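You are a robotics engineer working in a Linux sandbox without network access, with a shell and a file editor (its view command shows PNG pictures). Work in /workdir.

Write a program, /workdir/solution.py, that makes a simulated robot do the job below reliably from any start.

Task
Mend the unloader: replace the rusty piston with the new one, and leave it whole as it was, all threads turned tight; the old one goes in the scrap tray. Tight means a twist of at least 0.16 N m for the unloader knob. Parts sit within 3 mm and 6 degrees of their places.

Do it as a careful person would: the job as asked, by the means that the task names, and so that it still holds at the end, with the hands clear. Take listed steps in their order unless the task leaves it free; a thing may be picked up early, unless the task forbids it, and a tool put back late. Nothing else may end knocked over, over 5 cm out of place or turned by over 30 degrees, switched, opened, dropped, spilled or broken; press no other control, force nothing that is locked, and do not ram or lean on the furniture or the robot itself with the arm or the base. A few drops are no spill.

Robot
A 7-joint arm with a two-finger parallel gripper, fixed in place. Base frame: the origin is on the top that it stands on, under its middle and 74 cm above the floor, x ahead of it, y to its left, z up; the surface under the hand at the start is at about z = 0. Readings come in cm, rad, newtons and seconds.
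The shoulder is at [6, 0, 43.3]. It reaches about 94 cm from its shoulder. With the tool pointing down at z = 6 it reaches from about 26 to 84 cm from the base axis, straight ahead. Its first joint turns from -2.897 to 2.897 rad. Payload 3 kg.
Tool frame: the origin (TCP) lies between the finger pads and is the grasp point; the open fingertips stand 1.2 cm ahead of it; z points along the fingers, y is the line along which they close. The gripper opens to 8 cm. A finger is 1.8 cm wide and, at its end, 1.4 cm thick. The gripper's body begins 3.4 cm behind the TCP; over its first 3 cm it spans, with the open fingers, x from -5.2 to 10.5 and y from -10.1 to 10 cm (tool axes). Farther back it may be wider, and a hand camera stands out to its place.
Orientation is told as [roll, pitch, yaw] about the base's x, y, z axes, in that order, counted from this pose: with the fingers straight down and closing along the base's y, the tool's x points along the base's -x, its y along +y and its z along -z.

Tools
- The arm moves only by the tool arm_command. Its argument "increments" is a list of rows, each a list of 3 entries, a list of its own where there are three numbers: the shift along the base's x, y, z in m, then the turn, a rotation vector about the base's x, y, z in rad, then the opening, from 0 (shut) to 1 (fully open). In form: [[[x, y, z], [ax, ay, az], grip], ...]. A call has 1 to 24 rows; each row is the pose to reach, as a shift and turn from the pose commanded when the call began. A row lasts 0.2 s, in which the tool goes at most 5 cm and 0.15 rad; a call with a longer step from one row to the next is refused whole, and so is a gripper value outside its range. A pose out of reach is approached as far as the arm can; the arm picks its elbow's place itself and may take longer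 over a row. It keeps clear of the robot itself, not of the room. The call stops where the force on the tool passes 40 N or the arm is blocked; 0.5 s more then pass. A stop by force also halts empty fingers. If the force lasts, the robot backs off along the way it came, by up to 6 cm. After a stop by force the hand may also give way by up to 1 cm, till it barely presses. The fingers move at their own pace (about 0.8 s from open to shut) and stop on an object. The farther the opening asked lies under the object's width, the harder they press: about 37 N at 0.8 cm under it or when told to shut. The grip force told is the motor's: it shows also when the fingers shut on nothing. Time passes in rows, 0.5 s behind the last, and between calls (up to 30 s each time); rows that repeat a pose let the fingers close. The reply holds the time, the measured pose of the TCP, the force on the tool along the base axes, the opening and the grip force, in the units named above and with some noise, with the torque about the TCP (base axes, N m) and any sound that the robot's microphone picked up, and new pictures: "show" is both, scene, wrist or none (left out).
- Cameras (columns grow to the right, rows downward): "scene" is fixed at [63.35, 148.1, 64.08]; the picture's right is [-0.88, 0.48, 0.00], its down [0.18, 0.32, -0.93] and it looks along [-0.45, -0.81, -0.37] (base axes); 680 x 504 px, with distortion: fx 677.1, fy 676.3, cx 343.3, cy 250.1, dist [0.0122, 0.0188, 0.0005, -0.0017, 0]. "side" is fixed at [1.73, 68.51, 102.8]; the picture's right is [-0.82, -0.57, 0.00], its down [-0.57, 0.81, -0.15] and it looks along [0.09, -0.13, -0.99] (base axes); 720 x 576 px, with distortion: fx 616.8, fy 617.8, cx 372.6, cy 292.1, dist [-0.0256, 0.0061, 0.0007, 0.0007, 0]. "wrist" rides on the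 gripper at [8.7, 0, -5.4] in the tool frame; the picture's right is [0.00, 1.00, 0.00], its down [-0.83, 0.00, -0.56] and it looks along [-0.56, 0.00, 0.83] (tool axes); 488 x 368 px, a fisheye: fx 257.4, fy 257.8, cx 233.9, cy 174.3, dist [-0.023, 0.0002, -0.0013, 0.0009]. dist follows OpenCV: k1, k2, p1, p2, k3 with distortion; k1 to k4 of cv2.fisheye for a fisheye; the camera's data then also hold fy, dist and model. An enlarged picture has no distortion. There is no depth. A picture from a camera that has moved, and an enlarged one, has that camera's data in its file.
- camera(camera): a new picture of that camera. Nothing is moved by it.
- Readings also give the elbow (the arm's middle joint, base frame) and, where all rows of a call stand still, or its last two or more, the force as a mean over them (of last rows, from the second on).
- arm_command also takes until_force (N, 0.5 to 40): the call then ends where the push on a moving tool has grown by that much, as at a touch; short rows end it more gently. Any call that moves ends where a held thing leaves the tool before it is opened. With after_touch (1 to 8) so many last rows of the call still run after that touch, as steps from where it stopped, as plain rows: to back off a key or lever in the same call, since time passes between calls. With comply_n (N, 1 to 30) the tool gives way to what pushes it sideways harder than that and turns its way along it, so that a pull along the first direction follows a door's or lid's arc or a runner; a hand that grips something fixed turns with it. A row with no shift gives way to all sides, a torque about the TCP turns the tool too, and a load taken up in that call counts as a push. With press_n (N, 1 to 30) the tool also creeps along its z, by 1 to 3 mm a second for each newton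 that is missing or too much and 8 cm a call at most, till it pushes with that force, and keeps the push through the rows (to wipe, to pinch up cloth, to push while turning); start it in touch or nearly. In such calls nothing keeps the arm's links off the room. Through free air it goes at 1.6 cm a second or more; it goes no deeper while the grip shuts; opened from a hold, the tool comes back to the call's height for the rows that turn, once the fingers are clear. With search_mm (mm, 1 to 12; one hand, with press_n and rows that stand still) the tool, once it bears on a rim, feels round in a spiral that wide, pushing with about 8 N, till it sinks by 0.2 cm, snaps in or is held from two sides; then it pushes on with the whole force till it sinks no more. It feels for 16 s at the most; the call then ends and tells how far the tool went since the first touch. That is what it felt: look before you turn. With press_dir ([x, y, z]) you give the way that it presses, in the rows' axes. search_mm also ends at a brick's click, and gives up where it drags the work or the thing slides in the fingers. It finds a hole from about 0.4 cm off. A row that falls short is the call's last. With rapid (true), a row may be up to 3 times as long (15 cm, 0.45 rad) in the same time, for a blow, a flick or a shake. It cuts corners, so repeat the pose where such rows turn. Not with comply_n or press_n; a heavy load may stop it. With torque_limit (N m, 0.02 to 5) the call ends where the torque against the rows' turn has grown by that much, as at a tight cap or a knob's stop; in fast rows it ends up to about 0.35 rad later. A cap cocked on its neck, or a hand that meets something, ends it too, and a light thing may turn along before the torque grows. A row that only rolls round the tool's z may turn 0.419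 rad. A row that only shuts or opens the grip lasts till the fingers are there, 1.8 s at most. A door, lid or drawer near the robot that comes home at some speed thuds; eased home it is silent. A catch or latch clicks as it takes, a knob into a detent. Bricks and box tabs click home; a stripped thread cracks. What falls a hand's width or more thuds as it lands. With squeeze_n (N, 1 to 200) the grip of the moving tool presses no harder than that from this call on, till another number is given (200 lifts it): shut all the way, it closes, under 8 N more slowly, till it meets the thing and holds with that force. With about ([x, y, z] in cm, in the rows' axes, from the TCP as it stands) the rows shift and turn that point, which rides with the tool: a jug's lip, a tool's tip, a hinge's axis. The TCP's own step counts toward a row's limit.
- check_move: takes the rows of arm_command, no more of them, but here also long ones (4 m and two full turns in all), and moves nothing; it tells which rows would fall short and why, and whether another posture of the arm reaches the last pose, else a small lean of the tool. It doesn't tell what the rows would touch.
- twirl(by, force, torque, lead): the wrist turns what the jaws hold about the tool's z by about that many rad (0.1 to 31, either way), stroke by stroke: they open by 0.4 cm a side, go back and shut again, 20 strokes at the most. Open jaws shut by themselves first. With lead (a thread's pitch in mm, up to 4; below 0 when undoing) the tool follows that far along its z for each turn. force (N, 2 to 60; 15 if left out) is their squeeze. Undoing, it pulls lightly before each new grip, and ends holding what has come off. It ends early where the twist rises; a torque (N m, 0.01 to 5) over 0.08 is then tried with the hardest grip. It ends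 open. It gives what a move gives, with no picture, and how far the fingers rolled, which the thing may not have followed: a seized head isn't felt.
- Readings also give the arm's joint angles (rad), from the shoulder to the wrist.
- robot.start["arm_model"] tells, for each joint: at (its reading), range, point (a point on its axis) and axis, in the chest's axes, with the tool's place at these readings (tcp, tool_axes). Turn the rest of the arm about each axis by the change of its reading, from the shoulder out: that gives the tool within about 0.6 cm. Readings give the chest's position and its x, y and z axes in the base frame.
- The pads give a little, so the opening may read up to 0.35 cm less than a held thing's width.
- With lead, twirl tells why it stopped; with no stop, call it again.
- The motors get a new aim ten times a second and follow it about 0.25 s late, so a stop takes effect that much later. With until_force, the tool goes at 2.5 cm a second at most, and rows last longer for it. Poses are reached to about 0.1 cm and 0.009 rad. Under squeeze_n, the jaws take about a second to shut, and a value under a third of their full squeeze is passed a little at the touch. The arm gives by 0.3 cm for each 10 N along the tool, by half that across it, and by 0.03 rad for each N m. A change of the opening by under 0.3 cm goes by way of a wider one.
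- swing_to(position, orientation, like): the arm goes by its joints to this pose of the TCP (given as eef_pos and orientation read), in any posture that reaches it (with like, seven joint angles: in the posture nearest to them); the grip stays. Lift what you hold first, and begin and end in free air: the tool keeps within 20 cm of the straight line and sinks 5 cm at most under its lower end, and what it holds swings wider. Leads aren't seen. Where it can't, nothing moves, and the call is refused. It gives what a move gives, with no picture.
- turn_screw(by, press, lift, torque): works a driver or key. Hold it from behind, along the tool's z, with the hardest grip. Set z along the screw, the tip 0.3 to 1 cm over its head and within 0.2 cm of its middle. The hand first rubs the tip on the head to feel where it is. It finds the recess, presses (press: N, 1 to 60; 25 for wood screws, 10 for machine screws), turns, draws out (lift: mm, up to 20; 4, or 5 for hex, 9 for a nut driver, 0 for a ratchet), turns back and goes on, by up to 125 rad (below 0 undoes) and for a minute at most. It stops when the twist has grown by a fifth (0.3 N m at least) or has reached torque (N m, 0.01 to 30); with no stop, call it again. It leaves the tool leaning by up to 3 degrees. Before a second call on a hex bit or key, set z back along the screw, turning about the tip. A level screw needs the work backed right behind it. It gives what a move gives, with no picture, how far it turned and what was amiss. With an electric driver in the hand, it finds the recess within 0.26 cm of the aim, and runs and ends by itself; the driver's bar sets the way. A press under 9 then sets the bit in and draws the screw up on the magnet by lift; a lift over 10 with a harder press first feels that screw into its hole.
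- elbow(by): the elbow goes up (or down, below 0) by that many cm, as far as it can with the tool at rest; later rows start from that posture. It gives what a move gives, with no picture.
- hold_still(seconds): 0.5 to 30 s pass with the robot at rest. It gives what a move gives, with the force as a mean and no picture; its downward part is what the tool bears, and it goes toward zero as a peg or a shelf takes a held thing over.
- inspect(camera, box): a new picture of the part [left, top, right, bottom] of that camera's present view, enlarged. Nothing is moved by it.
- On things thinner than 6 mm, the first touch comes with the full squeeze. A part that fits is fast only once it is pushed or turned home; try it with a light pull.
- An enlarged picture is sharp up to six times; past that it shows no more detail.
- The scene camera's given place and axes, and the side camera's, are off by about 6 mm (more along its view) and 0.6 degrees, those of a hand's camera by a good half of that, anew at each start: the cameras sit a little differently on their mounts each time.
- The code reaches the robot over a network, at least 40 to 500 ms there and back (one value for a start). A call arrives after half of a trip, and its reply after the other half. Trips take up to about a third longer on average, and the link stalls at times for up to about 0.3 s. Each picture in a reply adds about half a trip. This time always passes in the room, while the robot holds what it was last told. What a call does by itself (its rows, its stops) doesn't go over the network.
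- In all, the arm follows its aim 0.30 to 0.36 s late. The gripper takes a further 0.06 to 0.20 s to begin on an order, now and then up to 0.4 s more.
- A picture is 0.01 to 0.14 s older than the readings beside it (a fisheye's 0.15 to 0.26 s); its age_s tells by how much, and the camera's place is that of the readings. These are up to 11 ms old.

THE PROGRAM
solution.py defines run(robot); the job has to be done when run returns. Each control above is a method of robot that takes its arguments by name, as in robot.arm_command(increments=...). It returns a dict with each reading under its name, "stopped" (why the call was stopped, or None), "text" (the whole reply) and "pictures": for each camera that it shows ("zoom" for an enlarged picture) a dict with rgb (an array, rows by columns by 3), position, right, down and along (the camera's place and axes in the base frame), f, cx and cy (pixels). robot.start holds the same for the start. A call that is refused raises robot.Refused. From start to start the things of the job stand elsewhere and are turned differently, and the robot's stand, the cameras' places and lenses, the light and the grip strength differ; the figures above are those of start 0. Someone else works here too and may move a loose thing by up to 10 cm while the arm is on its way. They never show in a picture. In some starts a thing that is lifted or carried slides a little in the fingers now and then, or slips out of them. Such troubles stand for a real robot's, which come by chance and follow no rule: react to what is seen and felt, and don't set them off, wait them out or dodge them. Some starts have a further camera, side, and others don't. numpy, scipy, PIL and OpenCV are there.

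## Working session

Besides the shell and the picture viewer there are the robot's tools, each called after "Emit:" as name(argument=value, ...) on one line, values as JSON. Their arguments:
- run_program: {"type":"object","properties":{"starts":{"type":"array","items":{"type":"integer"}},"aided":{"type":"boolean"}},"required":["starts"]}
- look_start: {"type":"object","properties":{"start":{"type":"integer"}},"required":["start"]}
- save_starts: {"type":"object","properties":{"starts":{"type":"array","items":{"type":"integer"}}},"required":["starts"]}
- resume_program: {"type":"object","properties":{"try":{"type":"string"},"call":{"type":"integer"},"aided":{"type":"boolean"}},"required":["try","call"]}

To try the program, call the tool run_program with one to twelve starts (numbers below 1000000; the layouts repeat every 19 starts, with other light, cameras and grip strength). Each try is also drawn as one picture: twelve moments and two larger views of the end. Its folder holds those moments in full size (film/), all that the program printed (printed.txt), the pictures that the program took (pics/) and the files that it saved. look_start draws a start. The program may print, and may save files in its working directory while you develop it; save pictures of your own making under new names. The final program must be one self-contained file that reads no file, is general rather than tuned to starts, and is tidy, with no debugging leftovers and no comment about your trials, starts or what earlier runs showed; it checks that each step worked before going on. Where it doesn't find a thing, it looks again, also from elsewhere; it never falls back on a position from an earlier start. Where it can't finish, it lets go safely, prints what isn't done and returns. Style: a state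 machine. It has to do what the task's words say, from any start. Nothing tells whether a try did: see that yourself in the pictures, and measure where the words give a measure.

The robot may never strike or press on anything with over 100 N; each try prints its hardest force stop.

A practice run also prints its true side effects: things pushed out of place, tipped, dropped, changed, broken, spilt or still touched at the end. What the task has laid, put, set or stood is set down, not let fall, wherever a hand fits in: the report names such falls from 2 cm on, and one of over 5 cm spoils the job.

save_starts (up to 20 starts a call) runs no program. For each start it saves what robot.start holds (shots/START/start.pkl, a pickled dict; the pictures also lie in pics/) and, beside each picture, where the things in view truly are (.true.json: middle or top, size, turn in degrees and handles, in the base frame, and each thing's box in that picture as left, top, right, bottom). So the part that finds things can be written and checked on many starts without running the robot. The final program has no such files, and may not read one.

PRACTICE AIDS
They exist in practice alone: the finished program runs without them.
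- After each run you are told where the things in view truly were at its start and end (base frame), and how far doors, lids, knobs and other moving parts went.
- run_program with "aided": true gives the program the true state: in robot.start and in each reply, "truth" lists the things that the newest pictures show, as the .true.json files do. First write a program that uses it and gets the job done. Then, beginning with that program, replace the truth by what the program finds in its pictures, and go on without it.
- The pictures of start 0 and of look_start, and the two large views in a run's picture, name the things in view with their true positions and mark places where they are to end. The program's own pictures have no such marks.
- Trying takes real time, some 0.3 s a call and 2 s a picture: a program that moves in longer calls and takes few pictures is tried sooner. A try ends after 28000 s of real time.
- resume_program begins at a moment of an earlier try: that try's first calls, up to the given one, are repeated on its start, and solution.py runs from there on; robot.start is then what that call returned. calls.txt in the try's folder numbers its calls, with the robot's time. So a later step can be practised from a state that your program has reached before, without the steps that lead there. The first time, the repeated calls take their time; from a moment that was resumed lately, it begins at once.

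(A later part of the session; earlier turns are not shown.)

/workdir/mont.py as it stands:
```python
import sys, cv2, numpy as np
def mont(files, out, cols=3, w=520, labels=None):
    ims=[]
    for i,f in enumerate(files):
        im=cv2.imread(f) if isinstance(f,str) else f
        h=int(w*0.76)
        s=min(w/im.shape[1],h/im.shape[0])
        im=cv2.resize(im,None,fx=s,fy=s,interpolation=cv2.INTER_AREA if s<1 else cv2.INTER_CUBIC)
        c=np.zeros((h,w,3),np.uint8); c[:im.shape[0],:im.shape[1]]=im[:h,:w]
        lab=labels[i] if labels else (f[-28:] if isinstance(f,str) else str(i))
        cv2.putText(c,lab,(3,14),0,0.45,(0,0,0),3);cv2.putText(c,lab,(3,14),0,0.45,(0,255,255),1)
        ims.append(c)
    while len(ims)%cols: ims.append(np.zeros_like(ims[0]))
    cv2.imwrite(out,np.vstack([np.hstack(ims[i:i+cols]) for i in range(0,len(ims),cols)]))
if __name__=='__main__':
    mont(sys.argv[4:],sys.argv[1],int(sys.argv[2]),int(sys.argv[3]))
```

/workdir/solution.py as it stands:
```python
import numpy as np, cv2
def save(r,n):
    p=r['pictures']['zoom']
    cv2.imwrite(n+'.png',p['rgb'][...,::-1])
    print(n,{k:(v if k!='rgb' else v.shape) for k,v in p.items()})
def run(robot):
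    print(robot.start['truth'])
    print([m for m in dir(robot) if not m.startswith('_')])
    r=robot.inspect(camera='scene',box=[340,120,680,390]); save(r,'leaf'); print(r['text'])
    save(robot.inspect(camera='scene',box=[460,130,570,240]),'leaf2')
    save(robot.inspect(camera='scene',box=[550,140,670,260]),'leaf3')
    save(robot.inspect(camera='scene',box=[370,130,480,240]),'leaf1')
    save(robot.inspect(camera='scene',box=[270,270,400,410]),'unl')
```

View /workdir/v/a.png

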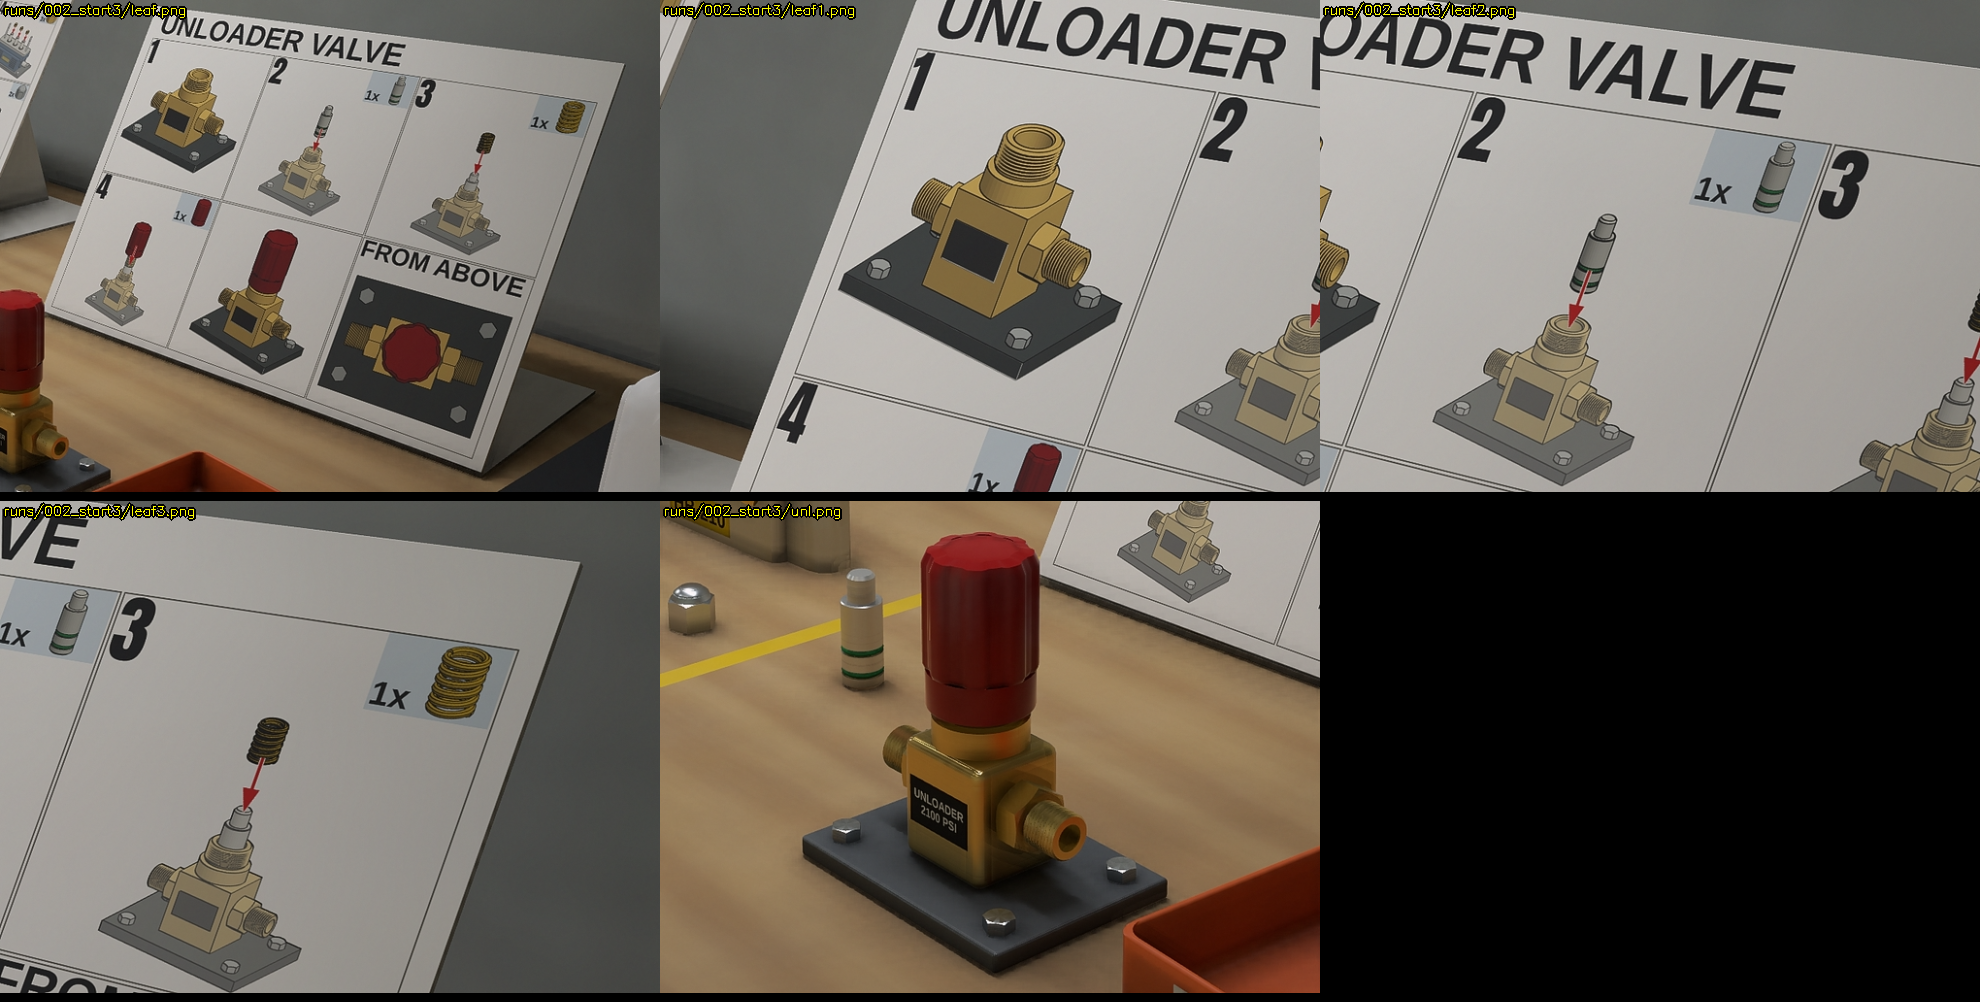

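```bash
cd /workdir; cat > lib0.py <<'E'
import numpy as np, cv2
from scipy.spatial.transform import Rotation as Rot
R0=np.diag([-1.,1,-1])
class A:
    def __init__(s,robot):
        s.r=robot; s.last=robot.start; s.g=1.0
    @property
    def p(s): return np.array(s.last['eef_pos'],float)
    @property
    def R(s): return Rot.from_euler('xyz',s.last['orientation'])
    def call(s,name,quiet=False,**k):
        r=getattr(s.r,name)(**k)
        if 'eef_pos' in r: s.last=r
        if not quiet:
            print('>>',name,{a:b for a,b in k.items() if a!='increments'}); print('   '+' | '.join(l for l in r['text'].split('\n') if not l.startswith(('chest','elbow'))))
        return r
    def move(s,p,yaw=None,g=None,step=4.0,R=None,hold=0,**k):
        if g is not None: s.g=g
        d=np.array(p,float)-s.p
        if R is None: R=s.R if yaw is None else Rot.from_euler('z',yaw)
        rv=(R*s.R.inv()).as_rotvec()
        n=int(max(1,np.ceil(np.linalg.norm(d)/step),np.ceil(np.linalg.norm(rv)/0.14)))
        if n+hold>24:
            f=20/n
            s.call('arm_command',increments=[[list(d/100*f*i/20),list(rv*f*i/20),s.g] for i in range(1,21)],**k)
            if s.last['stopped']: return s.last
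            return s.move(p,R=R,step=step,hold=hold,**k)
        rows=[[list(d/100*i/n),list(rv*i/n),s.g] for i in range(1,n+1)]
        rows+= [rows[-1]]*hold
        return s.call('arm_command',increments=rows,**k)
    def grip(s,g,**k):
        s.g=g
        return s.call('arm_command',increments=[[[0,0,0],[0,0,0],g]],**k)
    def truth(s,n):
        for t in s.last.get('truth',[]):
            if t['name']==n: return t
def project(pic,P):
    d=np.atleast_2d(P)-pic['position']
    c=np.stack([d@pic['right'],d@pic['down'],d@pic['along']],-1)
    x=c[:,:2]/c[:,2:]
    k=pic.get('dist'); m=pic.get('model')
    if m=='fisheye':
        r=np.linalg.norm(c[:,:2],axis=1); th=np.arctan2(r,c[:,2])
        td=th*(1+k[0]*th**2+k[1]*th**4+k[2]*th**6+k[3]*th**8)
        x=c[:,:2]*(td/np.maximum(r,1e-9))[:,None]
    elif k is not None:
        r2=(x**2).sum(1); f=1+k[0]*r2+k[1]*r2**2+k[4]*r2**3
        x=np.stack([x[:,0]*f+2*k[2]*x[:,0]*x[:,1]+k[3]*(r2+2*x[:,0]**2),x[:,1]*f+k[2]*(r2+2*x[:,1]**2)+2*k[3]*x[:,0]*x[:,1]],-1)
    return x*[pic['f'],pic.get('fy',pic['f'])]+[pic['cx'],pic['cy']]
def zoom(a,cam,pic,P,rad):
    u=project(pic,P)[0]; h=rad/np.linalg.norm(np.array(P)-pic['position'])*pic['f']
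    H,W=pic['rgb'].shape[:2]
    box=[int(max(0,u[0]-h*1.33)),int(max(0,u[1]-h)),int(min(W,u[0]+h*1.33)),int(min(H,u[1]+h))]
    r=a.r.inspect(camera=cam,box=box); print('zoom',cam,box,r['text'],{k:(v if k!='rgb' else v.shape) for k,v in r['pictures']['zoom'].items()})
    return r
E
cat > mk.sh <<'E'
#!/bin/bash
cat lib0.py $1 > solution.py
E
chmod +x mk.sh
cat > e1.py <<'E'
def run(robot):
    a=A(robot)
    k=np.array(a.truth('unloader knob')['centre']); az=np.arctan2(k[1],k[0])
    sc=robot.start['pictures']['scene']
    a.move([k[0],k[1],30],az)
    r=a.move([k[0],k[1],17],az,show='wrist')
    zoom(a,'wrist',r['pictures']['wrist'],k,5)
    r=a.move([k[0],k[1],11.0],az,show='wrist')
    a.grip(0,squeeze_n=20)
    r=a.call('twirl',by=-20,force=20,lead=-1.5)
    zoom(a,'scene',sc,k,7)
    r=a.call('camera',camera='wrist')
E
./mk.sh e1.py
```

```text
(no output)
```

Emit:
run_program(starts=[3], aided=true)

```text
start 3: the program ran to its end; ended at 74 s after 8 calls; force stops 0; side effects: none; picture: runs/003_start3/film.png
truly, at the start (base frame, cm): new piston middle [4.0, -61.3, 2.5], turned 158.0 degrees; unloader knob middle [11.0, -45.0, 9.7], turned 90.0 degrees; scrap top [9.0, -28.5, 0.4], turned 87.0 degrees; scrap tray middle [9.0, -28.5, 1.6], turned 87.0 degrees
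truly, at the end (base frame, cm): new piston middle [4.0, -61.3, 2.5], turned 158.0 degrees; unloader knob middle [11.0, -45.0, 10.0], turned 140.0 degrees; scrap top [9.0, -28.5, 0.4], turned 87.0 degrees; scrap tray middle [9.0, -28.5, 1.6], turned 87.0 degrees; manifold nut middle [12.5, -71.4, 1.0], turned -70.0 degrees; manifold nut middle [6.2, -71.2, 1.0], turned -45.0 degrees; unloader leaflet middle [-20.1, -44.9, 13.3], turned 94.0 degrees; water seal middle [6.2, -76.7, 0.5], turned -85.0 degrees; seal housing middle [12.5, -77.1, 0.6], turned -85.0 degrees; water seal middle [6.2, -82.5, 0.5], turned -42.0 degrees; pump manifold middle [-2.5, -81.0, 2.6], turned 93.0 degrees; seal housing middle [12.5, -82.9, 0.6], turned -42.0 degrees; water seal middle [6.2, -88.3, 0.5], turned -73.0 degrees
>> arm_command {}
   t: 2.7 | eef_pos: [11.0, -45.01, 29.95] | orientation: [-0.002, 0.002, -1.332] | ft_force: [-0.5, -0.4, 0.5] | torque: [0.06, 0.02, 0.0] | grip_width: 8.0 | grip_force: 0.3 | joint angles: [-1.223, -0.072, -0.237, 2.534, -0.031, 0.681, -0.105] | joints allow a turn about the tool's z of: [2.094, -3.491]
>> arm_command {'show': 'wrist'}
   t: 4.2 | eef_pos: [11.16, -44.97, 16.91] | orientation: [0.002, -0.002, -1.33] | ft_force: [1.3, 0.2, 0.0] | torque: [0.0, 0.01, -0.03] | grip_width: 8.0 | grip_force: 0.0 | joint angles: [-1.276, 0.279, -0.155, 2.545, 0.145, 0.321, -0.232] | joints allow a turn about the tool's z of: [2.967, -4.363]
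zoom wrist [117, 91, 341, 260] 1.94 times; it has an f, cx and cy of its own {'position': array([  9.13, -36.52,  22.23]), 'right': array([0.9713, 0.2381, 0.0039]), 'down': array([ 0.1946, -0.8028,  0.5636]), 'along': array([ 0.1373, -0.5466, -0.826 ]), 'f': 498.7, 'cx': 256.1, 'cy': 240.9, 'age_s': 0.16, 'rgb': (488, 488, 3)}
>> arm_command {'show': 'wrist'}
   t: 5.5 | eef_pos: [11.01, -44.92, 11.11] | orientation: [0.002, -0.004, -1.33] | ft_force: [0.2, 0.0, 0.3] | torque: [0.0, -0.03, -0.01] | grip_width: 8.0 | grip_force: 0.0 | joint angles: [-1.333, 0.459, -0.086, 2.501, 0.22, 0.185, -0.295] | joints allow a turn about the tool's z of: [2.967, -4.363]
>> arm_command {'squeeze_n': 20}
   t: 7.9 | eef_pos: [10.97, -44.88, 11.09] | orientation: [-0.002, 0.0, -1.33] | ft_force: [-2.8, -2.4, 0.4] | mean force: [-0.68, -1.02, 0.04] | torque: [0.01, 0.0, 0.05] | grip_width: 3.94 | grip_force: 18.3 | joint angles: [-1.325, 0.459, -0.093, 2.501, 0.216, 0.187, -0.291] | joints allow a turn about the tool's z of: [2.967, -4.363]
>> twirl {'by': -20, 'force': 20, 'lead': -1.5}
   t: 73.4 | eef_pos: [10.95, -44.98, 11.38] | orientation: [0.004, -0.002, 2.698] | ft_force: [-0.1, -0.4, 0.6] | mean force: [0.03, 0.01, 0.01] | torque: [0.01, 0.02, 0.01] | grip_width: 6.06 | grip_force: 0.0 | joint angles: [-2.103, 0.538, 0.496, 2.44, -0.873, 0.328, -3.522] | fingers rolled: -13.456 | strokes: 6
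zoom scene [258, 247, 412, 362] 4.40 times; it has an f, cx and cy of its own {'position': array([59.15, 13.06, 41.84]), 'right': array([-0.7619,  0.6477,  0.    ]), 'down': array([ 0.2049,  0.241 , -0.9487]), 'along': array([-0.6145, -0.7228, -0.3163]), 'f': 2981.5, 'cx': 376.3, 'cy': 13.5, 'age_s': 0.03, 'rgb': (507, 680, 3)}
>> camera {'camera': 'wrist'}
   taken
```

View /workdir/runs/003_start3/film.png

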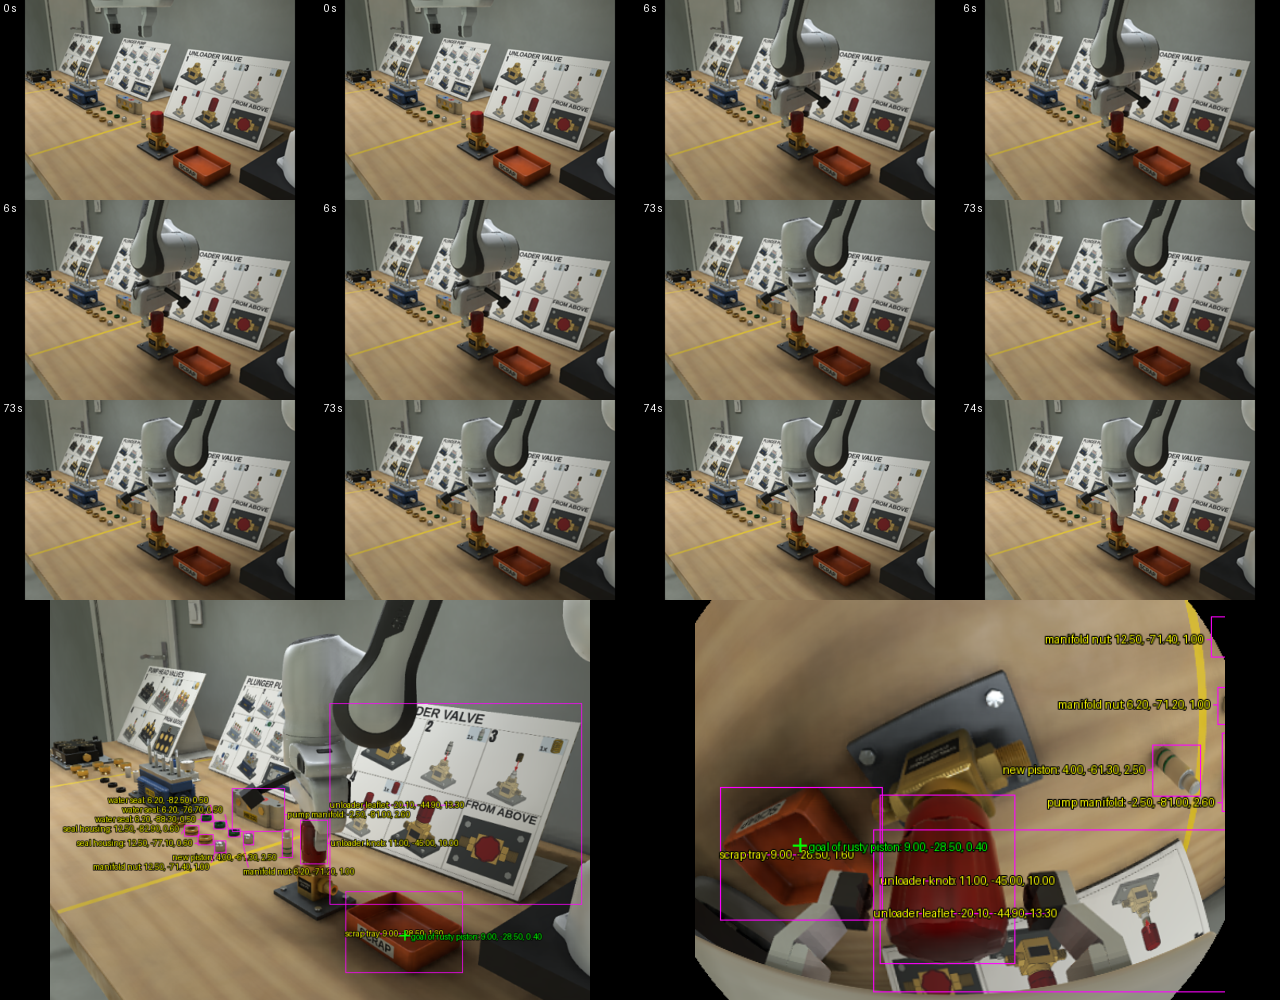

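```bash
cd /workdir; d=runs/003_start3; cat $d/calls.txt; ls $d/pics; python3 mont.py v/a.png 3 660 $(ls $d/pics/*.png | tail -n +4)
```

```text
1 2.7 s arm_command
2 4.2 s arm_command
3 4.4 s inspect
4 5.5 s arm_command
5 7.9 s arm_command
6 73.4 s twirl
7 73.4 s inspect
8 73.6 s camera
000_scene.json
000_scene.png
000_side.json
000_side.png
000_wrist.json
000_wrist.png
002_wrist.json
002_wrist.png
003_zoom.json
003_zoom.png
004_wrist.json
004_wrist.png
009_zoom.json
009_zoom.png
010_wrist.json
010_wrist.png
```

View /workdir/v/a.png

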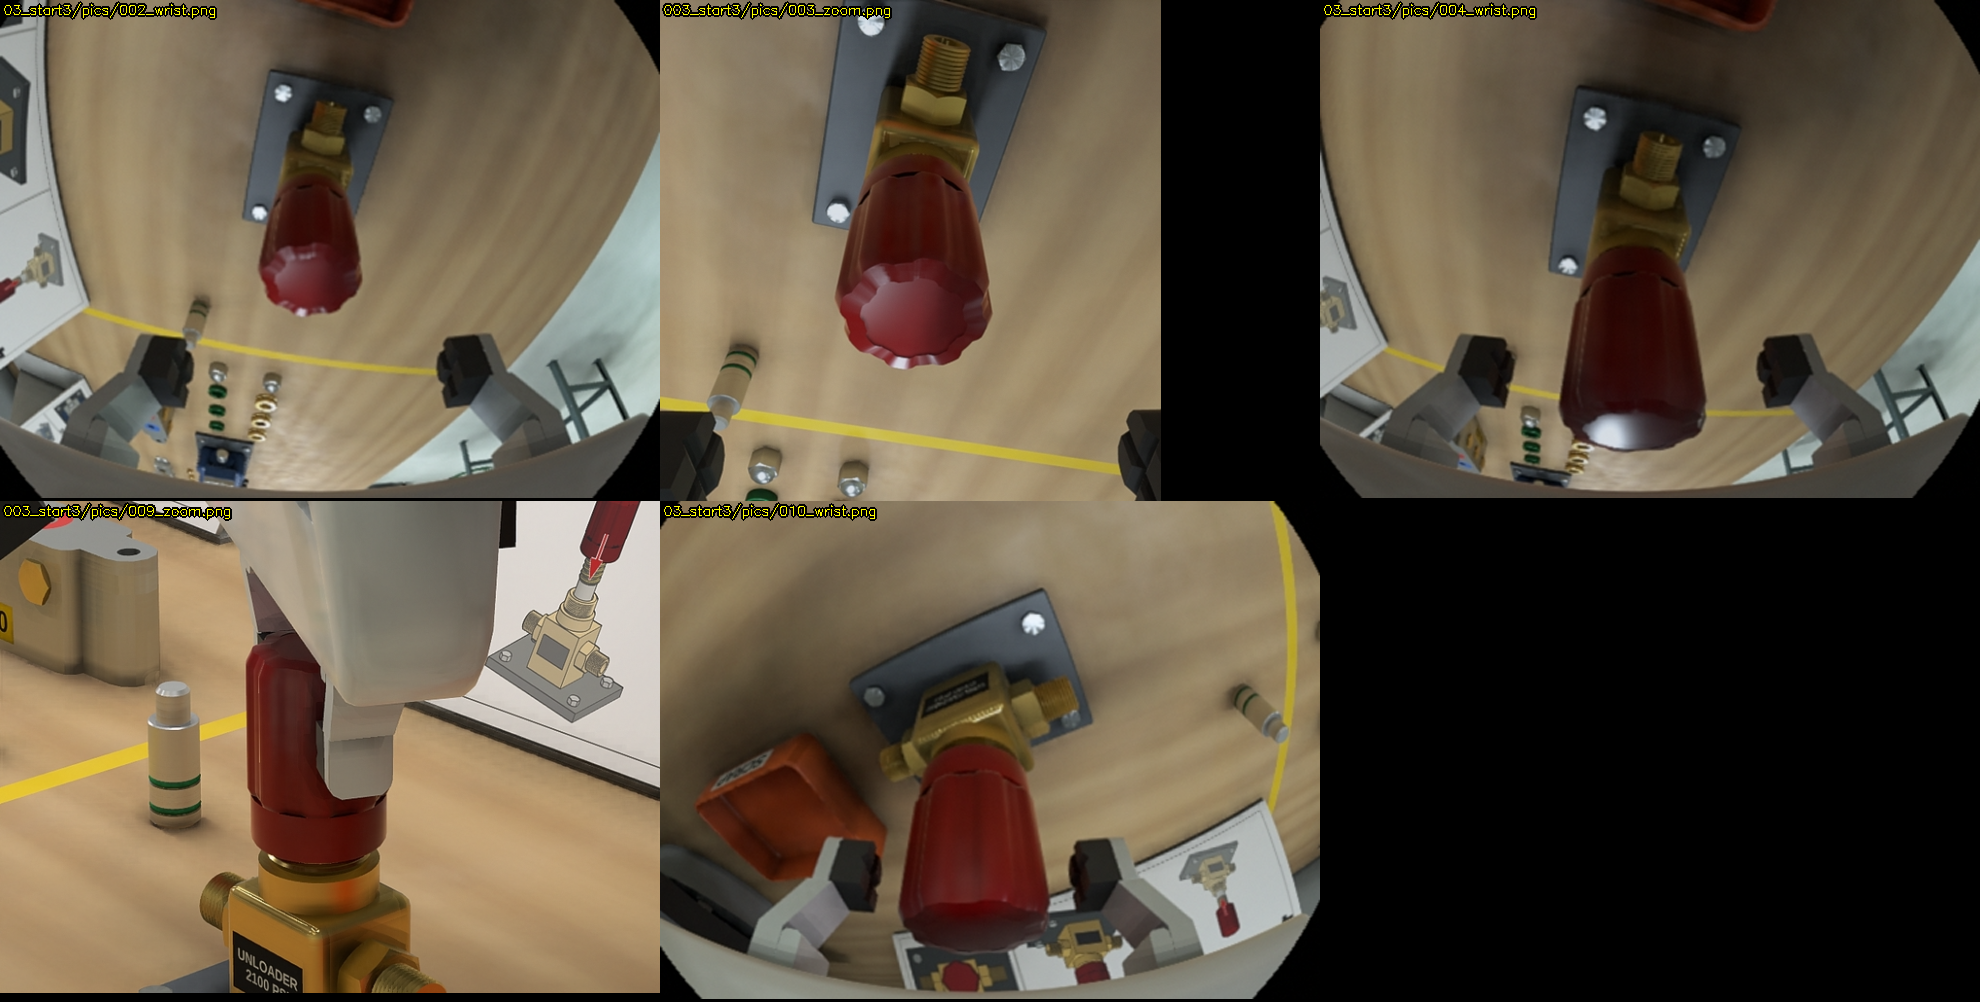

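```bash
cd /workdir; cat > e2.py <<'E'
import pickle
def run(robot):
    a=A(robot)
    k=np.array([11,-45,9.7]); az=np.arctan2(k[1],k[0])
    sc=robot.camera(camera='scene')['pictures']['scene']
    for i in range(4):
        r=a.call('twirl',by=-20,force=20,lead=-1.5)
        print(list(r.keys()), a.truth('unloader knob'))
        if r['grip_force']>3: break
    zoom(a,'scene',sc,k,7)
    a.g=0
    a.move(a.p+[0,0,1],step=0.5,until_force=8)
    zoom(a,'scene',sc,k,7)
    a.move(a.p+[0,0,6],step=1,until_force=8,show='wrist')
    print(a.last['truth'])
    zoom(a,'scene',sc,k,7)
E
./mk.sh e2.py
```

```text
(no output)
```

Emit:
resume_program(try="003_start3", call=6, aided=true)

```text
start 3: the program ran to its end; ended at 163 s after 8 calls; force stops 0; side effects: ul knob is still touched; picture: runs/004_start3/film.png
truly, at the start (base frame, cm): new piston middle [4.0, -61.3, 2.5], turned 158.0 degrees; unloader knob middle [11.0, -45.0, 9.7], turned 90.0 degrees; scrap top [9.0, -28.5, 0.4], turned 87.0 degrees; scrap tray middle [9.0, -28.5, 1.6], turned 87.0 degrees
truly, at the end (base frame, cm): new piston middle [4.0, -61.3, 2.5], turned 158.0 degrees; unloader spring middle [11.0, -45.0, 10.6], turned 90.0 degrees; unloader knob middle [11.0, -45.0, 18.0], turned -41.0 degrees; rusty piston middle [11.0, -45.0, 7.9], turned 90.0 degrees; scrap top [9.0, -28.5, 0.4], turned 87.0 degrees; scrap tray middle [9.0, -28.5, 1.6], turned 87.0 degrees; unloader leaflet middle [-20.1, -44.9, 13.3], turned 94.0 degrees; manifold nut middle [12.5, -71.4, 1.0], turned -70.0 degrees; manifold nut middle [6.2, -71.2, 1.0], turned -45.0 degrees; seal housing middle [12.5, -77.1, 0.6], turned -85.0 degrees; water seal middle [6.2, -76.7, 0.5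], turned -85.0 degrees; pump manifold middle [-2.5, -81.0, 2.6], turned 93.0 degrees; water seal middle [6.2, -82.5, 0.5], turned -42.0 degrees; seal housing middle [12.5, -82.9, 0.6], turned -42.0 degrees
 680, 3)}
>> arm_command {'until_force': 8, 'show': 'wrist'}
   t: 162.9 | eef_pos: [10.93, -44.97, 19.36] | orientation: [-0.003, 0.005, 2.691] | ft_force: [-0.1, -0.1, 0.4] | torque: [0.0, 0.01, 0.0] | grip_width: 3.92 | grip_force: 17.8 | joint angles: [-2.55, 0.408, 0.981, 2.51, -0.724, 0.51, -3.643] | joints allow a turn about the tool's z of: [6.283, -0.175]
[{'name': 'new piston', 'centre': [4.0, -61.3, 2.5], 'size': [1.8, 1.8, 5.0], 'yaw': 158.0, 'tilt': 0, 'foot_top_z': [0.0, 5.0]}, {'name': 'unloader spring', 'centre': [11.0, -45.0, 10.6], 'size': [2.1, 2.1, 2.8], 'yaw': 90.0, 'tilt': 0, 'foot_top_z': [9.2, 12.0]}, {'name': 'unloader knob', 'centre': [11.0, -45.0, 17.9], 'size': [4.1, 4.1, 5.8], 'yaw': -41.0, 'tilt': 1, 'foot_top_z': [15.0, 20.9]}, {'name': 'rusty piston', 'centre': [11.0, -45.0, 7.9], 'size': [1.8, 1.8, 5.0], 'yaw': 90.0, 'tilt': 0, 'foot_top_z': [5.4, 10.4]}, {'name': 'scrap', 'top': [9.0, -28.5, 0.4], 'size': [12.4, 9.4], 'yaw': 87.0}, {'name': 'scrap tray', 'centre': [9.0, -28.5, 1.6], 'size': [13.0, 10.0, 3.2], 'yaw': 87.0, 'tilt': 0, 'foot_top_z': [0.0, 3.2]}, {'name': 'unloader leaflet', 'centre': [-20.1, -44.9, 13.3], 'size': [42.0, 19.3, 26.5], 'yaw': 94.0, 'tilt': 0, 'foot_top_z': [0.0, 26.5]}, {'name': 'manifold nut', 'centre': [12.5, -71.4, 1.0], 'size': [1.9, 2.2, 2.0], 'yaw': -70.0, 'tilt': 0, 'foot_top_z': [0.0, 2.0]}, {'name': 'manifold nut', 'centre': [6.2, -71.2, 1.0], 'size': [1.9, 2.2, 2.0], 'yaw': -45.0, 'tilt': 0, 'foot_top_z': [0.0, 2.0]}, {'name': 'seal housing', 'centre': [12.5, -77.1, 0.6], 'size': [2.8, 2.8, 1.2],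 'yaw': -85.0, 'tilt': 0, 'foot_top_z': [0.0, 1.2]}, {'name': 'water seal', 'centre': [6.2, -76.7, 0.5], 'size': [2.4, 2.4, 0.9], 'yaw': -85.0, 'tilt': 0, 'foot_top_z': [0.0, 0.9]}, {'name': 'pump manifold', 'centre': [-2.5, -81.0, 2.6], 'size': [17.5, 3.8, 5.2], 'yaw': 93.0, 'tilt': 0, 'foot_top_z': [0.0, 5.2]}, {'name': 'water seal', 'centre': [6.2, -82.5, 0.5], 'size': [2.4, 2.4, 0.9], 'yaw': -42.0, 'tilt': 0, 'foot_top_z': [0.0, 0.9]}, {'name': 'seal housing', 'centre': [12.5, -82.9, 0.6], 'size': [2.8, 2.8, 1.2], 'yaw': -42.0, 'tilt': 0, 'foot_top_z': [0.0, 1.2]}]
zoom scene [258, 247, 412, 362] 4.40 times; it has an f, cx and cy of its own {'position': array([59.15, 13.06, 41.84]), 'right': array([-0.7619,  0.6477,  0.    ]), 'down': array([ 0.2049,  0.241 , -0.9487]), 'along': array([-0.6145, -0.7228, -0.3163]), 'f': 2981.5, 'cx': 376.3, 'cy': 13.5, 'age_s': 0.025, 'rgb': (507, 680, 3)}
```

```bash
cd /workdir; d=runs/004_start3; cat $d/calls.txt; cut -c1-600 $d/printed.txt | head -20; ls $d/pics; python3 mont.py v/a.png 2 680 $(ls $d/pics/*.png | tail -n 4)
```

```text
1 2.7 s arm_command
2 4.2 s arm_command
3 4.4 s inspect
4 5.5 s arm_command
5 7.9 s arm_command
6 73.4 s twirl
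7 73.4 s camera
8 139.8 s twirl
9 158.4 s twirl
10 158.5 s inspect
11 159.7 s arm_command
12 159.8 s inspect
13 162.9 s arm_command
14 163.1 s inspect
>> twirl {'by': -20, 'force': 20, 'lead': -1.5}
   t: 139.8 | eef_pos: [10.98, -44.95, 11.72] | orientation: [-0.007, 0.005, 2.691] | ft_force: [0.4, -0.7, 0.3] | mean force: [-0.04, 0.04, 0.0] | torque: [0.0, 0.04, -0.02] | grip_width: 6.06 | grip_force: 0.1 | joint angles: [-2.199, 0.56, 0.581, 2.435, -0.92, 0.367, -3.496] | fingers rolled: -12.566 | strokes: 5
['stopped', 'text', 't', 'eef_pos', 'orientation', 'ft_force', 'mean force', 'torque', 'grip_width', 'grip_force', 'joint angles', 'elbow', 'chest position', 'chest axes', 'fingers rolled', 'strokes', 'truth', 'pictures'] {'name': 'unloader knob', 'centre': [11.0, -45.0, 10.3], 'size': [4.1, 4.1, 5.8], 'yaw': 139.0, 'tilt': 0, 'foot_top_z': [7.4, 13.2]}
>> twirl {'by': -20, 'force': 20, 'lead': -1.5}
   t: 158.4 | eef_pos: [10.93, -44.96, 12.35] | orientation: [-0.003, 0.007, 2.691] | ft_force: [-0.7, -0.4, -0.6] | torque: [-0.04, 0.01, 0.04] | grip_width: 3.92 | grip_force: 17.2 | joint angles: [-2.185, 0.531, 0.574, 2.449, -0.869, 0.36, -3.529] | fingers rolled: -3.142 | strokes: 2 | stopped: it has come off its thread and is still held
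['stopped', 'text', 't', 'eef_pos', 'orientation', 'ft_force', 'torque', 'grip_width', 'grip_force', 'joint angles', 'elbow', 'chest position', 'chest axes', 'fingers rolled', 'strokes', 'truth', 'pictures'] {'name': 'unloader knob', 'centre': [10.9, -45.0, 10.9], 'size': [4.1, 4.1, 5.8], 'yaw': -41.0, 'tilt': 1, 'foot_top_z': [8.0, 13.9]}
zoom scene [258, 247, 412, 362] 4.40 times; it has an f, cx and cy of its own {'position': array([59.15, 13.06, 41.84]), 'right': array([-0.7619,  0.6477,  0.    ]), 'down': array([ 0.2049,  0.241 , -0.9487]), 'along': array([-0.6145, -0.7228, -0.3163]), 'f': 2981.5, 'cx': 376.3, 'cy': 13.5, 'age_s': 0.046, 'rgb': (507, 680, 3)}
>> arm_command {'until_force': 8}
   t: 159.7 | eef_pos: [10.98, -44.98, 13.34] | orientation: [-0.003, 0.007, 2.691] | ft_force: [0.6, -0.7, -0.4] | torque: [0.02, 0.05, -0.04] | grip_width: 3.92 | grip_force: 18.0 | joint angles: [-2.213, 0.504, 0.609, 2.461, -0.833, 0.372, -3.557] | joints allow a turn about the tool's z of: [6.283, -0.349]
zoom scene [258, 247, 412, 362] 4.40 times; it has an f, cx and cy of its own {'position': array([59.15, 13.06, 41.84]), 'right': array([-0.7619,  0.6477,  0.    ]), 'down': array([ 0.2049,  0.241 , -0.9487]), 'along': array([-0.6145, -0.7228, -0.3163]), 'f': 2981.5, 'cx': 376.3, 'cy': 13.5, 'age_s': 0.028, 'rgb': (507, 680, 3)}
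>> arm_command {'until_force': 8, 'show': 'wrist'}
   t: 162.9 | eef_pos: [10.93, -44.97, 19.36] | orientation: [-0.003, 0.005, 2.691] | ft_force: [-0.1, -0.1, 0.4] | torque: [0.0, 0.01, 0.0] | grip_width: 3.92 | grip_force: 17.8 | joint angles: [-2.55, 0.408, 0.981, 2.51, -0.724, 0.51, -3.643] | joints allow a turn about the tool's z of: [6.283, -0.175]
[{'name': 'new piston', 'centre': [4.0, -61.3, 2.5], 'size': [1.8, 1.8, 5.0], 'yaw': 158.0, 'tilt': 0, 'foot_top_z': [0.0, 5.0]}, {'name': 'unloader spring', 'centre': [11.0, -45.0, 10.6], 'size': [2.1, 2.1, 2.8], 'yaw': 90.0, 'tilt': 0, 'foot_top_z': [9.2, 12.0]}, {'name': 'unloader knob', 'centre': [11.0, -45.0, 17.9], 'size': [4.1, 4.1, 5.8], 'yaw': -41.0, 'tilt': 1, 'foot_top_z': [15.0, 20.9]}, {'name': 'rusty piston', 'centre': [11.0, -45.0, 7.9], 'size': [1.8, 1.8, 5.0], 'yaw': 90.0, 'tilt': 0, 'foot_top_z': [5.4, 10.4]}, {'name': 'scrap', 'top': [9.0, -28.5, 0.4], 'size': [12.4, 9.4], '
zoom scene [258, 247, 412, 362] 4.40 times; it has an f, cx and cy of its own {'position': array([59.15, 13.06, 41.84]), 'right': array([-0.7619,  0.6477,  0.    ]), 'down': array([ 0.2049,  0.241 , -0.9487]), 'along': array([-0.6145, -0.7228, -0.3163]), 'f': 2981.5, 'cx': 376.3, 'cy': 13.5, 'age_s': 0.025, 'rgb': (507, 680, 3)}
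010_scene.json
010_scene.png
015_zoom.json
015_zoom.png
017_zoom.json
017_zoom.png
018_wrist.json
018_wrist.png
019_zoom.json
019_zoom.png
```

View /workdir/v/a.png

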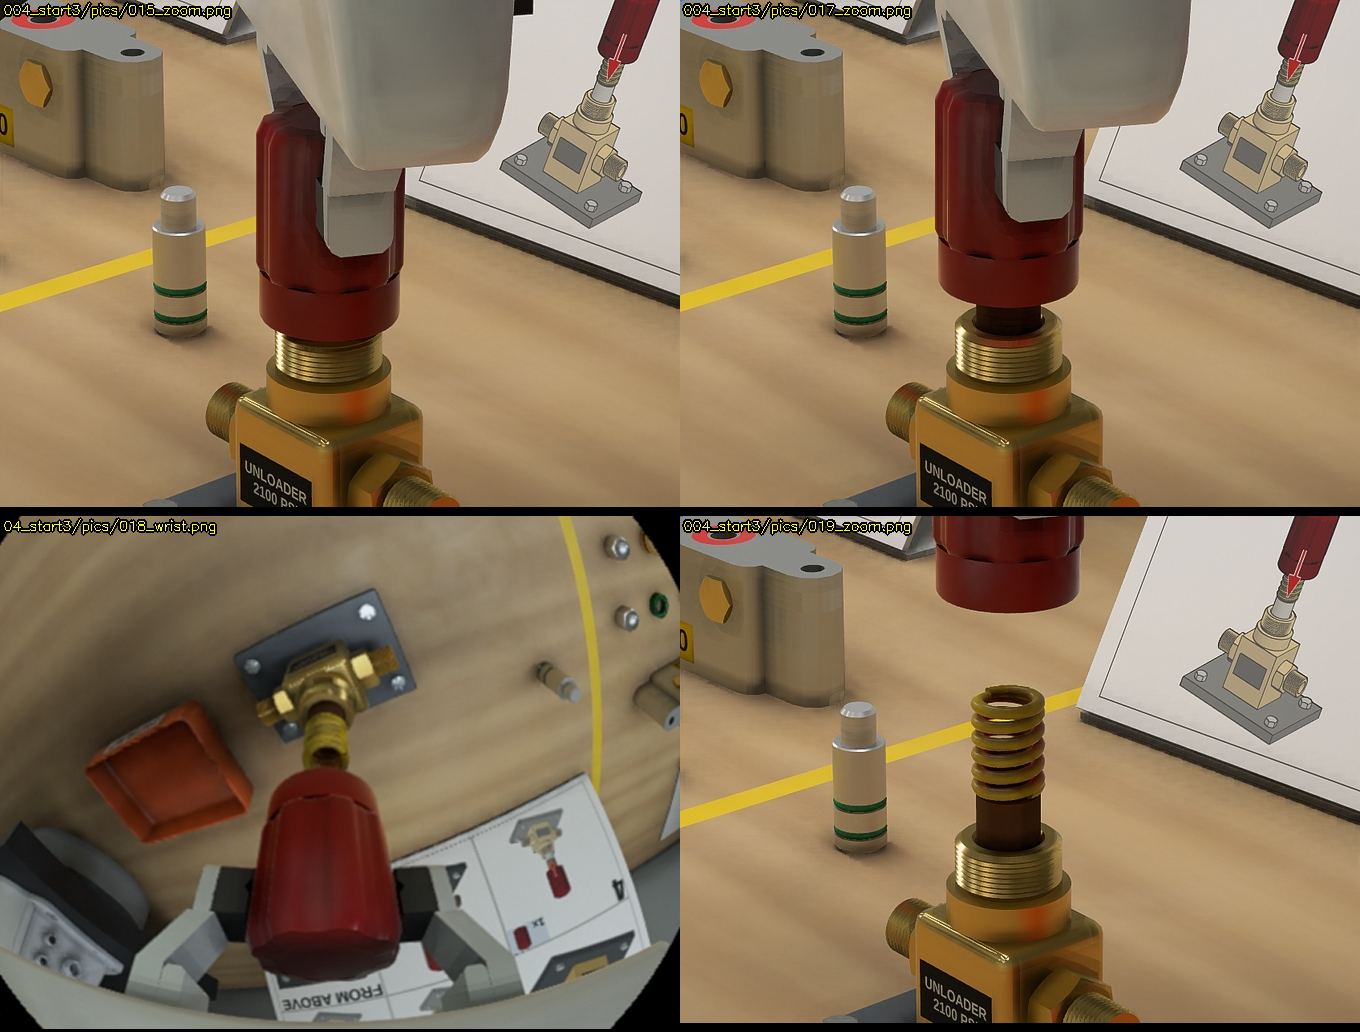

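```bash
cd /workdir; cat > e3.py <<'E'
def T(a,*names):
    for t in a.last.get('truth',[]):
        if any(n in t['name'] for n in names): print('      T',t['name'],t.get('centre'),t.get('tilt'),t.get('foot_top_z'))
def wz(a,P,rad):
    r=a.r.camera(camera='wrist'); return zoom(a,'wrist',r['pictures']['wrist'],P,rad)
def run(robot):
    a=A(robot); a.g=0
    k=np.array([11,-45,9.7]); az=np.arctan2(k[1],k[0])
    sc=robot.camera(camera='scene')['pictures']['scene']
    # turn back
    for y in (1.5,0.3,-0.9,az): a.move([11,-45,21],y)
    KP=np.array([25,-50]); SP=np.array([24,-40])
    a.move([*KP,21],az); a.move([*KP,6],az); a.move([*KP,3],az,step=0.5,until_force=4)
    a.grip(0.8); a.move([*KP,18],az)
    a.move([11,-45,15],az,g=0.5)
    wz(a,[11,-45,9.5],4)
    a.move([11,-45,11.0],az,hold=2); wz(a,[11,-45,9.5],3)
    a.grip(0,squeeze_n=15)
    a.move([11,-45,16],az,step=1,until_force=8); wz(a,a.p,3)
    zoom(a,'scene',sc,[11,-45,12],6)
    a.move([*SP,16],az); a.move([*SP,3],az); a.move([*SP,1],az,step=0.4,until_force=3)
    a.grip(0.5); a.move([*SP,8],az); wz(a,[*SP,1.4],3); T(a,'spring','knob')
    a.move([*SP,16],az);a.move([11,-45,15],az); wz(a,[11,-45,8.5],3.5)
    a.move([11,-45,9.4],az,hold=2); wz(a,[11,-45,9],3)
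    a.grip(0,squeeze_n=25)
    a.move([11,-45,16],az,step=1,until_force=12); wz(a,a.p-[0,0,2],3.5)
    zoom(a,'scene',sc,[11,-45,11],6)
    a.move([9,-30,16],az);a.move([9,-30,6],az); a.move([9,-30,3],az,step=0.4,until_force=3)
    a.grip(0.5); a.move([9,-30,16],az,show='wrist'); T(a,'piston')
    a.move([11,-45,13],az,hold=2); wz(a,[11,-45,8],2.5)
    zoom(a,'scene',sc,[11,-45,7],4)
E
./mk.sh e3.py
```

```text
(no output)
```

Emit:
resume_program(try="004_start3", call=13, aided=true)

```text
start 3: the program ran to its end; ended at 216 s after 49 calls; force stops 0; side effects: none; picture: runs/005_start3/film.png
truly, at the start (base frame, cm): new piston middle [4.0, -61.3, 2.5], turned 158.0 degrees; unloader knob middle [11.0, -45.0, 9.7], turned 90.0 degrees; scrap top [9.0, -28.5, 0.4], turned 87.0 degrees; scrap tray middle [9.0, -28.5, 1.6], turned 87.0 degrees
truly, at the end (base frame, cm): new piston middle [4.0, -61.3, 2.5], turned 158.0 degrees; unloader spring middle [24.0, -39.7, 1.4], turned 89.0 degrees; unloader knob middle [25.0, -49.9, 2.9], turned 89.0 degrees; rusty piston middle [9.0, -29.7, 2.9], turned 90.0 degrees; scrap top [9.0, -28.5, 0.4], turned 87.0 degrees; scrap tray middle [9.0, -28.5, 1.6], turned 87.0 degrees; manifold nut middle [12.5, -71.4, 1.0], turned -70.0 degrees; manifold nut middle [6.2, -71.2, 1.0], turned -45.0 degrees; unloader leaflet middle [-20.1, -44.9, 13.3], turned 94.0 degrees; water seal middle [6.2, -76.7, 0.5], turned -85.0 degrees; seal housing middle [12.5, -77.1, 0.6], turned -85.0 degrees; pump manifold middle [-2.5, -81.0, 2.6], turned 93.0 degrees; water seal middle [6.2, -82.5, 0.5], turned -42.0 degrees; seal housing middle [12.5, -82.9, 0.6], turned -42.0 degrees
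: [-0.01, 0.01, -0.01] | grip_width: 1.71 | grip_force: 25.9 | joint angles: [-1.213, 0.606, -0.407, 2.791, -0.822, -0.318, 0.576] | joints allow a turn about the tool's z of: [3.491, -4.712]
>> arm_command {'until_force': 3}
   t: 210.8 | eef_pos: [9.04, -29.91, 4.48] | orientation: [0.002, -0.005, -1.332] | ft_force: [0.5, -1.7, 0.7] | torque: [-0.05, 0.0, 0.01] | grip_width: 1.71 | grip_force: 25.8 | joint angles: [-1.19, 0.681, -0.41, 2.765, -0.782, -0.367, 0.565] | joints allow a turn about the tool's z of: [3.316, -4.712] | stopped in row 6: the force on the tool changed by as much as was asked; the commanded pose now lies on the row's line, as far along as the tool got
>> arm_command {}
   t: 212.2 | eef_pos: [9.05, -29.8, 4.47] | orientation: [-0.004, 0.001, -1.332] | ft_force: [-0.1, 0.9, 0.0] | mean force: [0.06, -0.15, 0.02] | torque: [0.0, -0.04, 0.04] | grip_width: 4.02 | grip_force: 0.1 | joint angles: [-1.187, 0.677, -0.408, 2.766, -0.782, -0.356, 0.569] | joints allow a turn about the tool's z of: [3.316, -4.712]
>> arm_command {'show': 'wrist'}
   t: 213.9 | eef_pos: [9.0, -30.25, 16.06] | orientation: [0.009, 0.0, -1.33] | ft_force: [0.1, -0.1, -0.3] | torque: [0.04, 0.0, 0.01] | grip_width: 4.02 | grip_force: 0.1 | joint angles: [-2.059, 0.075, 0.492, 2.988, -0.291, 0.093, 0.052] | joints allow a turn about the tool's z of: [2.269, -1.92]
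      T new piston [4.0, -61.3, 2.5] 0 [0.0, 5.0]
      T rusty piston [9.0, -29.7, 2.9] 0 [0.4, 5.4]
>> arm_command {}
   t: 215.9 | eef_pos: [10.98, -44.81, 12.92] | orientation: [0.0, 0.0, -1.33] | ft_force: [-0.6, 1.1, 0.0] | mean force: [0.1, -0.86, -0.4] | torque: [0.01, -0.02, 0.01] | grip_width: 4.02 | grip_force: 0.0 | joint angles: [-1.843, 0.424, 0.293, 2.503, -0.482, 0.26, 0.223] | joints allow a turn about the tool's z of: [2.967, -4.363]
zoom wrist [168, 156, 295, 251] 3.63 times; it has an f, cx and cy of its own {'position': array([  8.96, -36.38,  18.27]), 'right': array([0.9709, 0.2393, 0.0015]), 'down': array([ 0.1973, -0.804 ,  0.561 ]), 'along': array([ 0.1355, -0.5444, -0.8278]), 'f': 935.4, 'cx': 253.4, 'cy': 130.5, 'age_s': 0.183, 'rgb': (488, 488, 3)}
zoom scene [292, 292, 379, 358] 7.68 times; it has an f, cx and cy of its own {'position': array([59.15, 13.06, 41.84]), 'right': array([-0.7619,  0.6477,  0.    ]), 'down': array([ 0.2049,  0.241 , -0.9487]), 'along': array([-0.6145, -0.7228, -0.3163]), 'f': 5197.5, 'cx': 399.6, 'cy': -322.0, 'age_s': 0.039, 'rgb': (507, 680, 3)}
```

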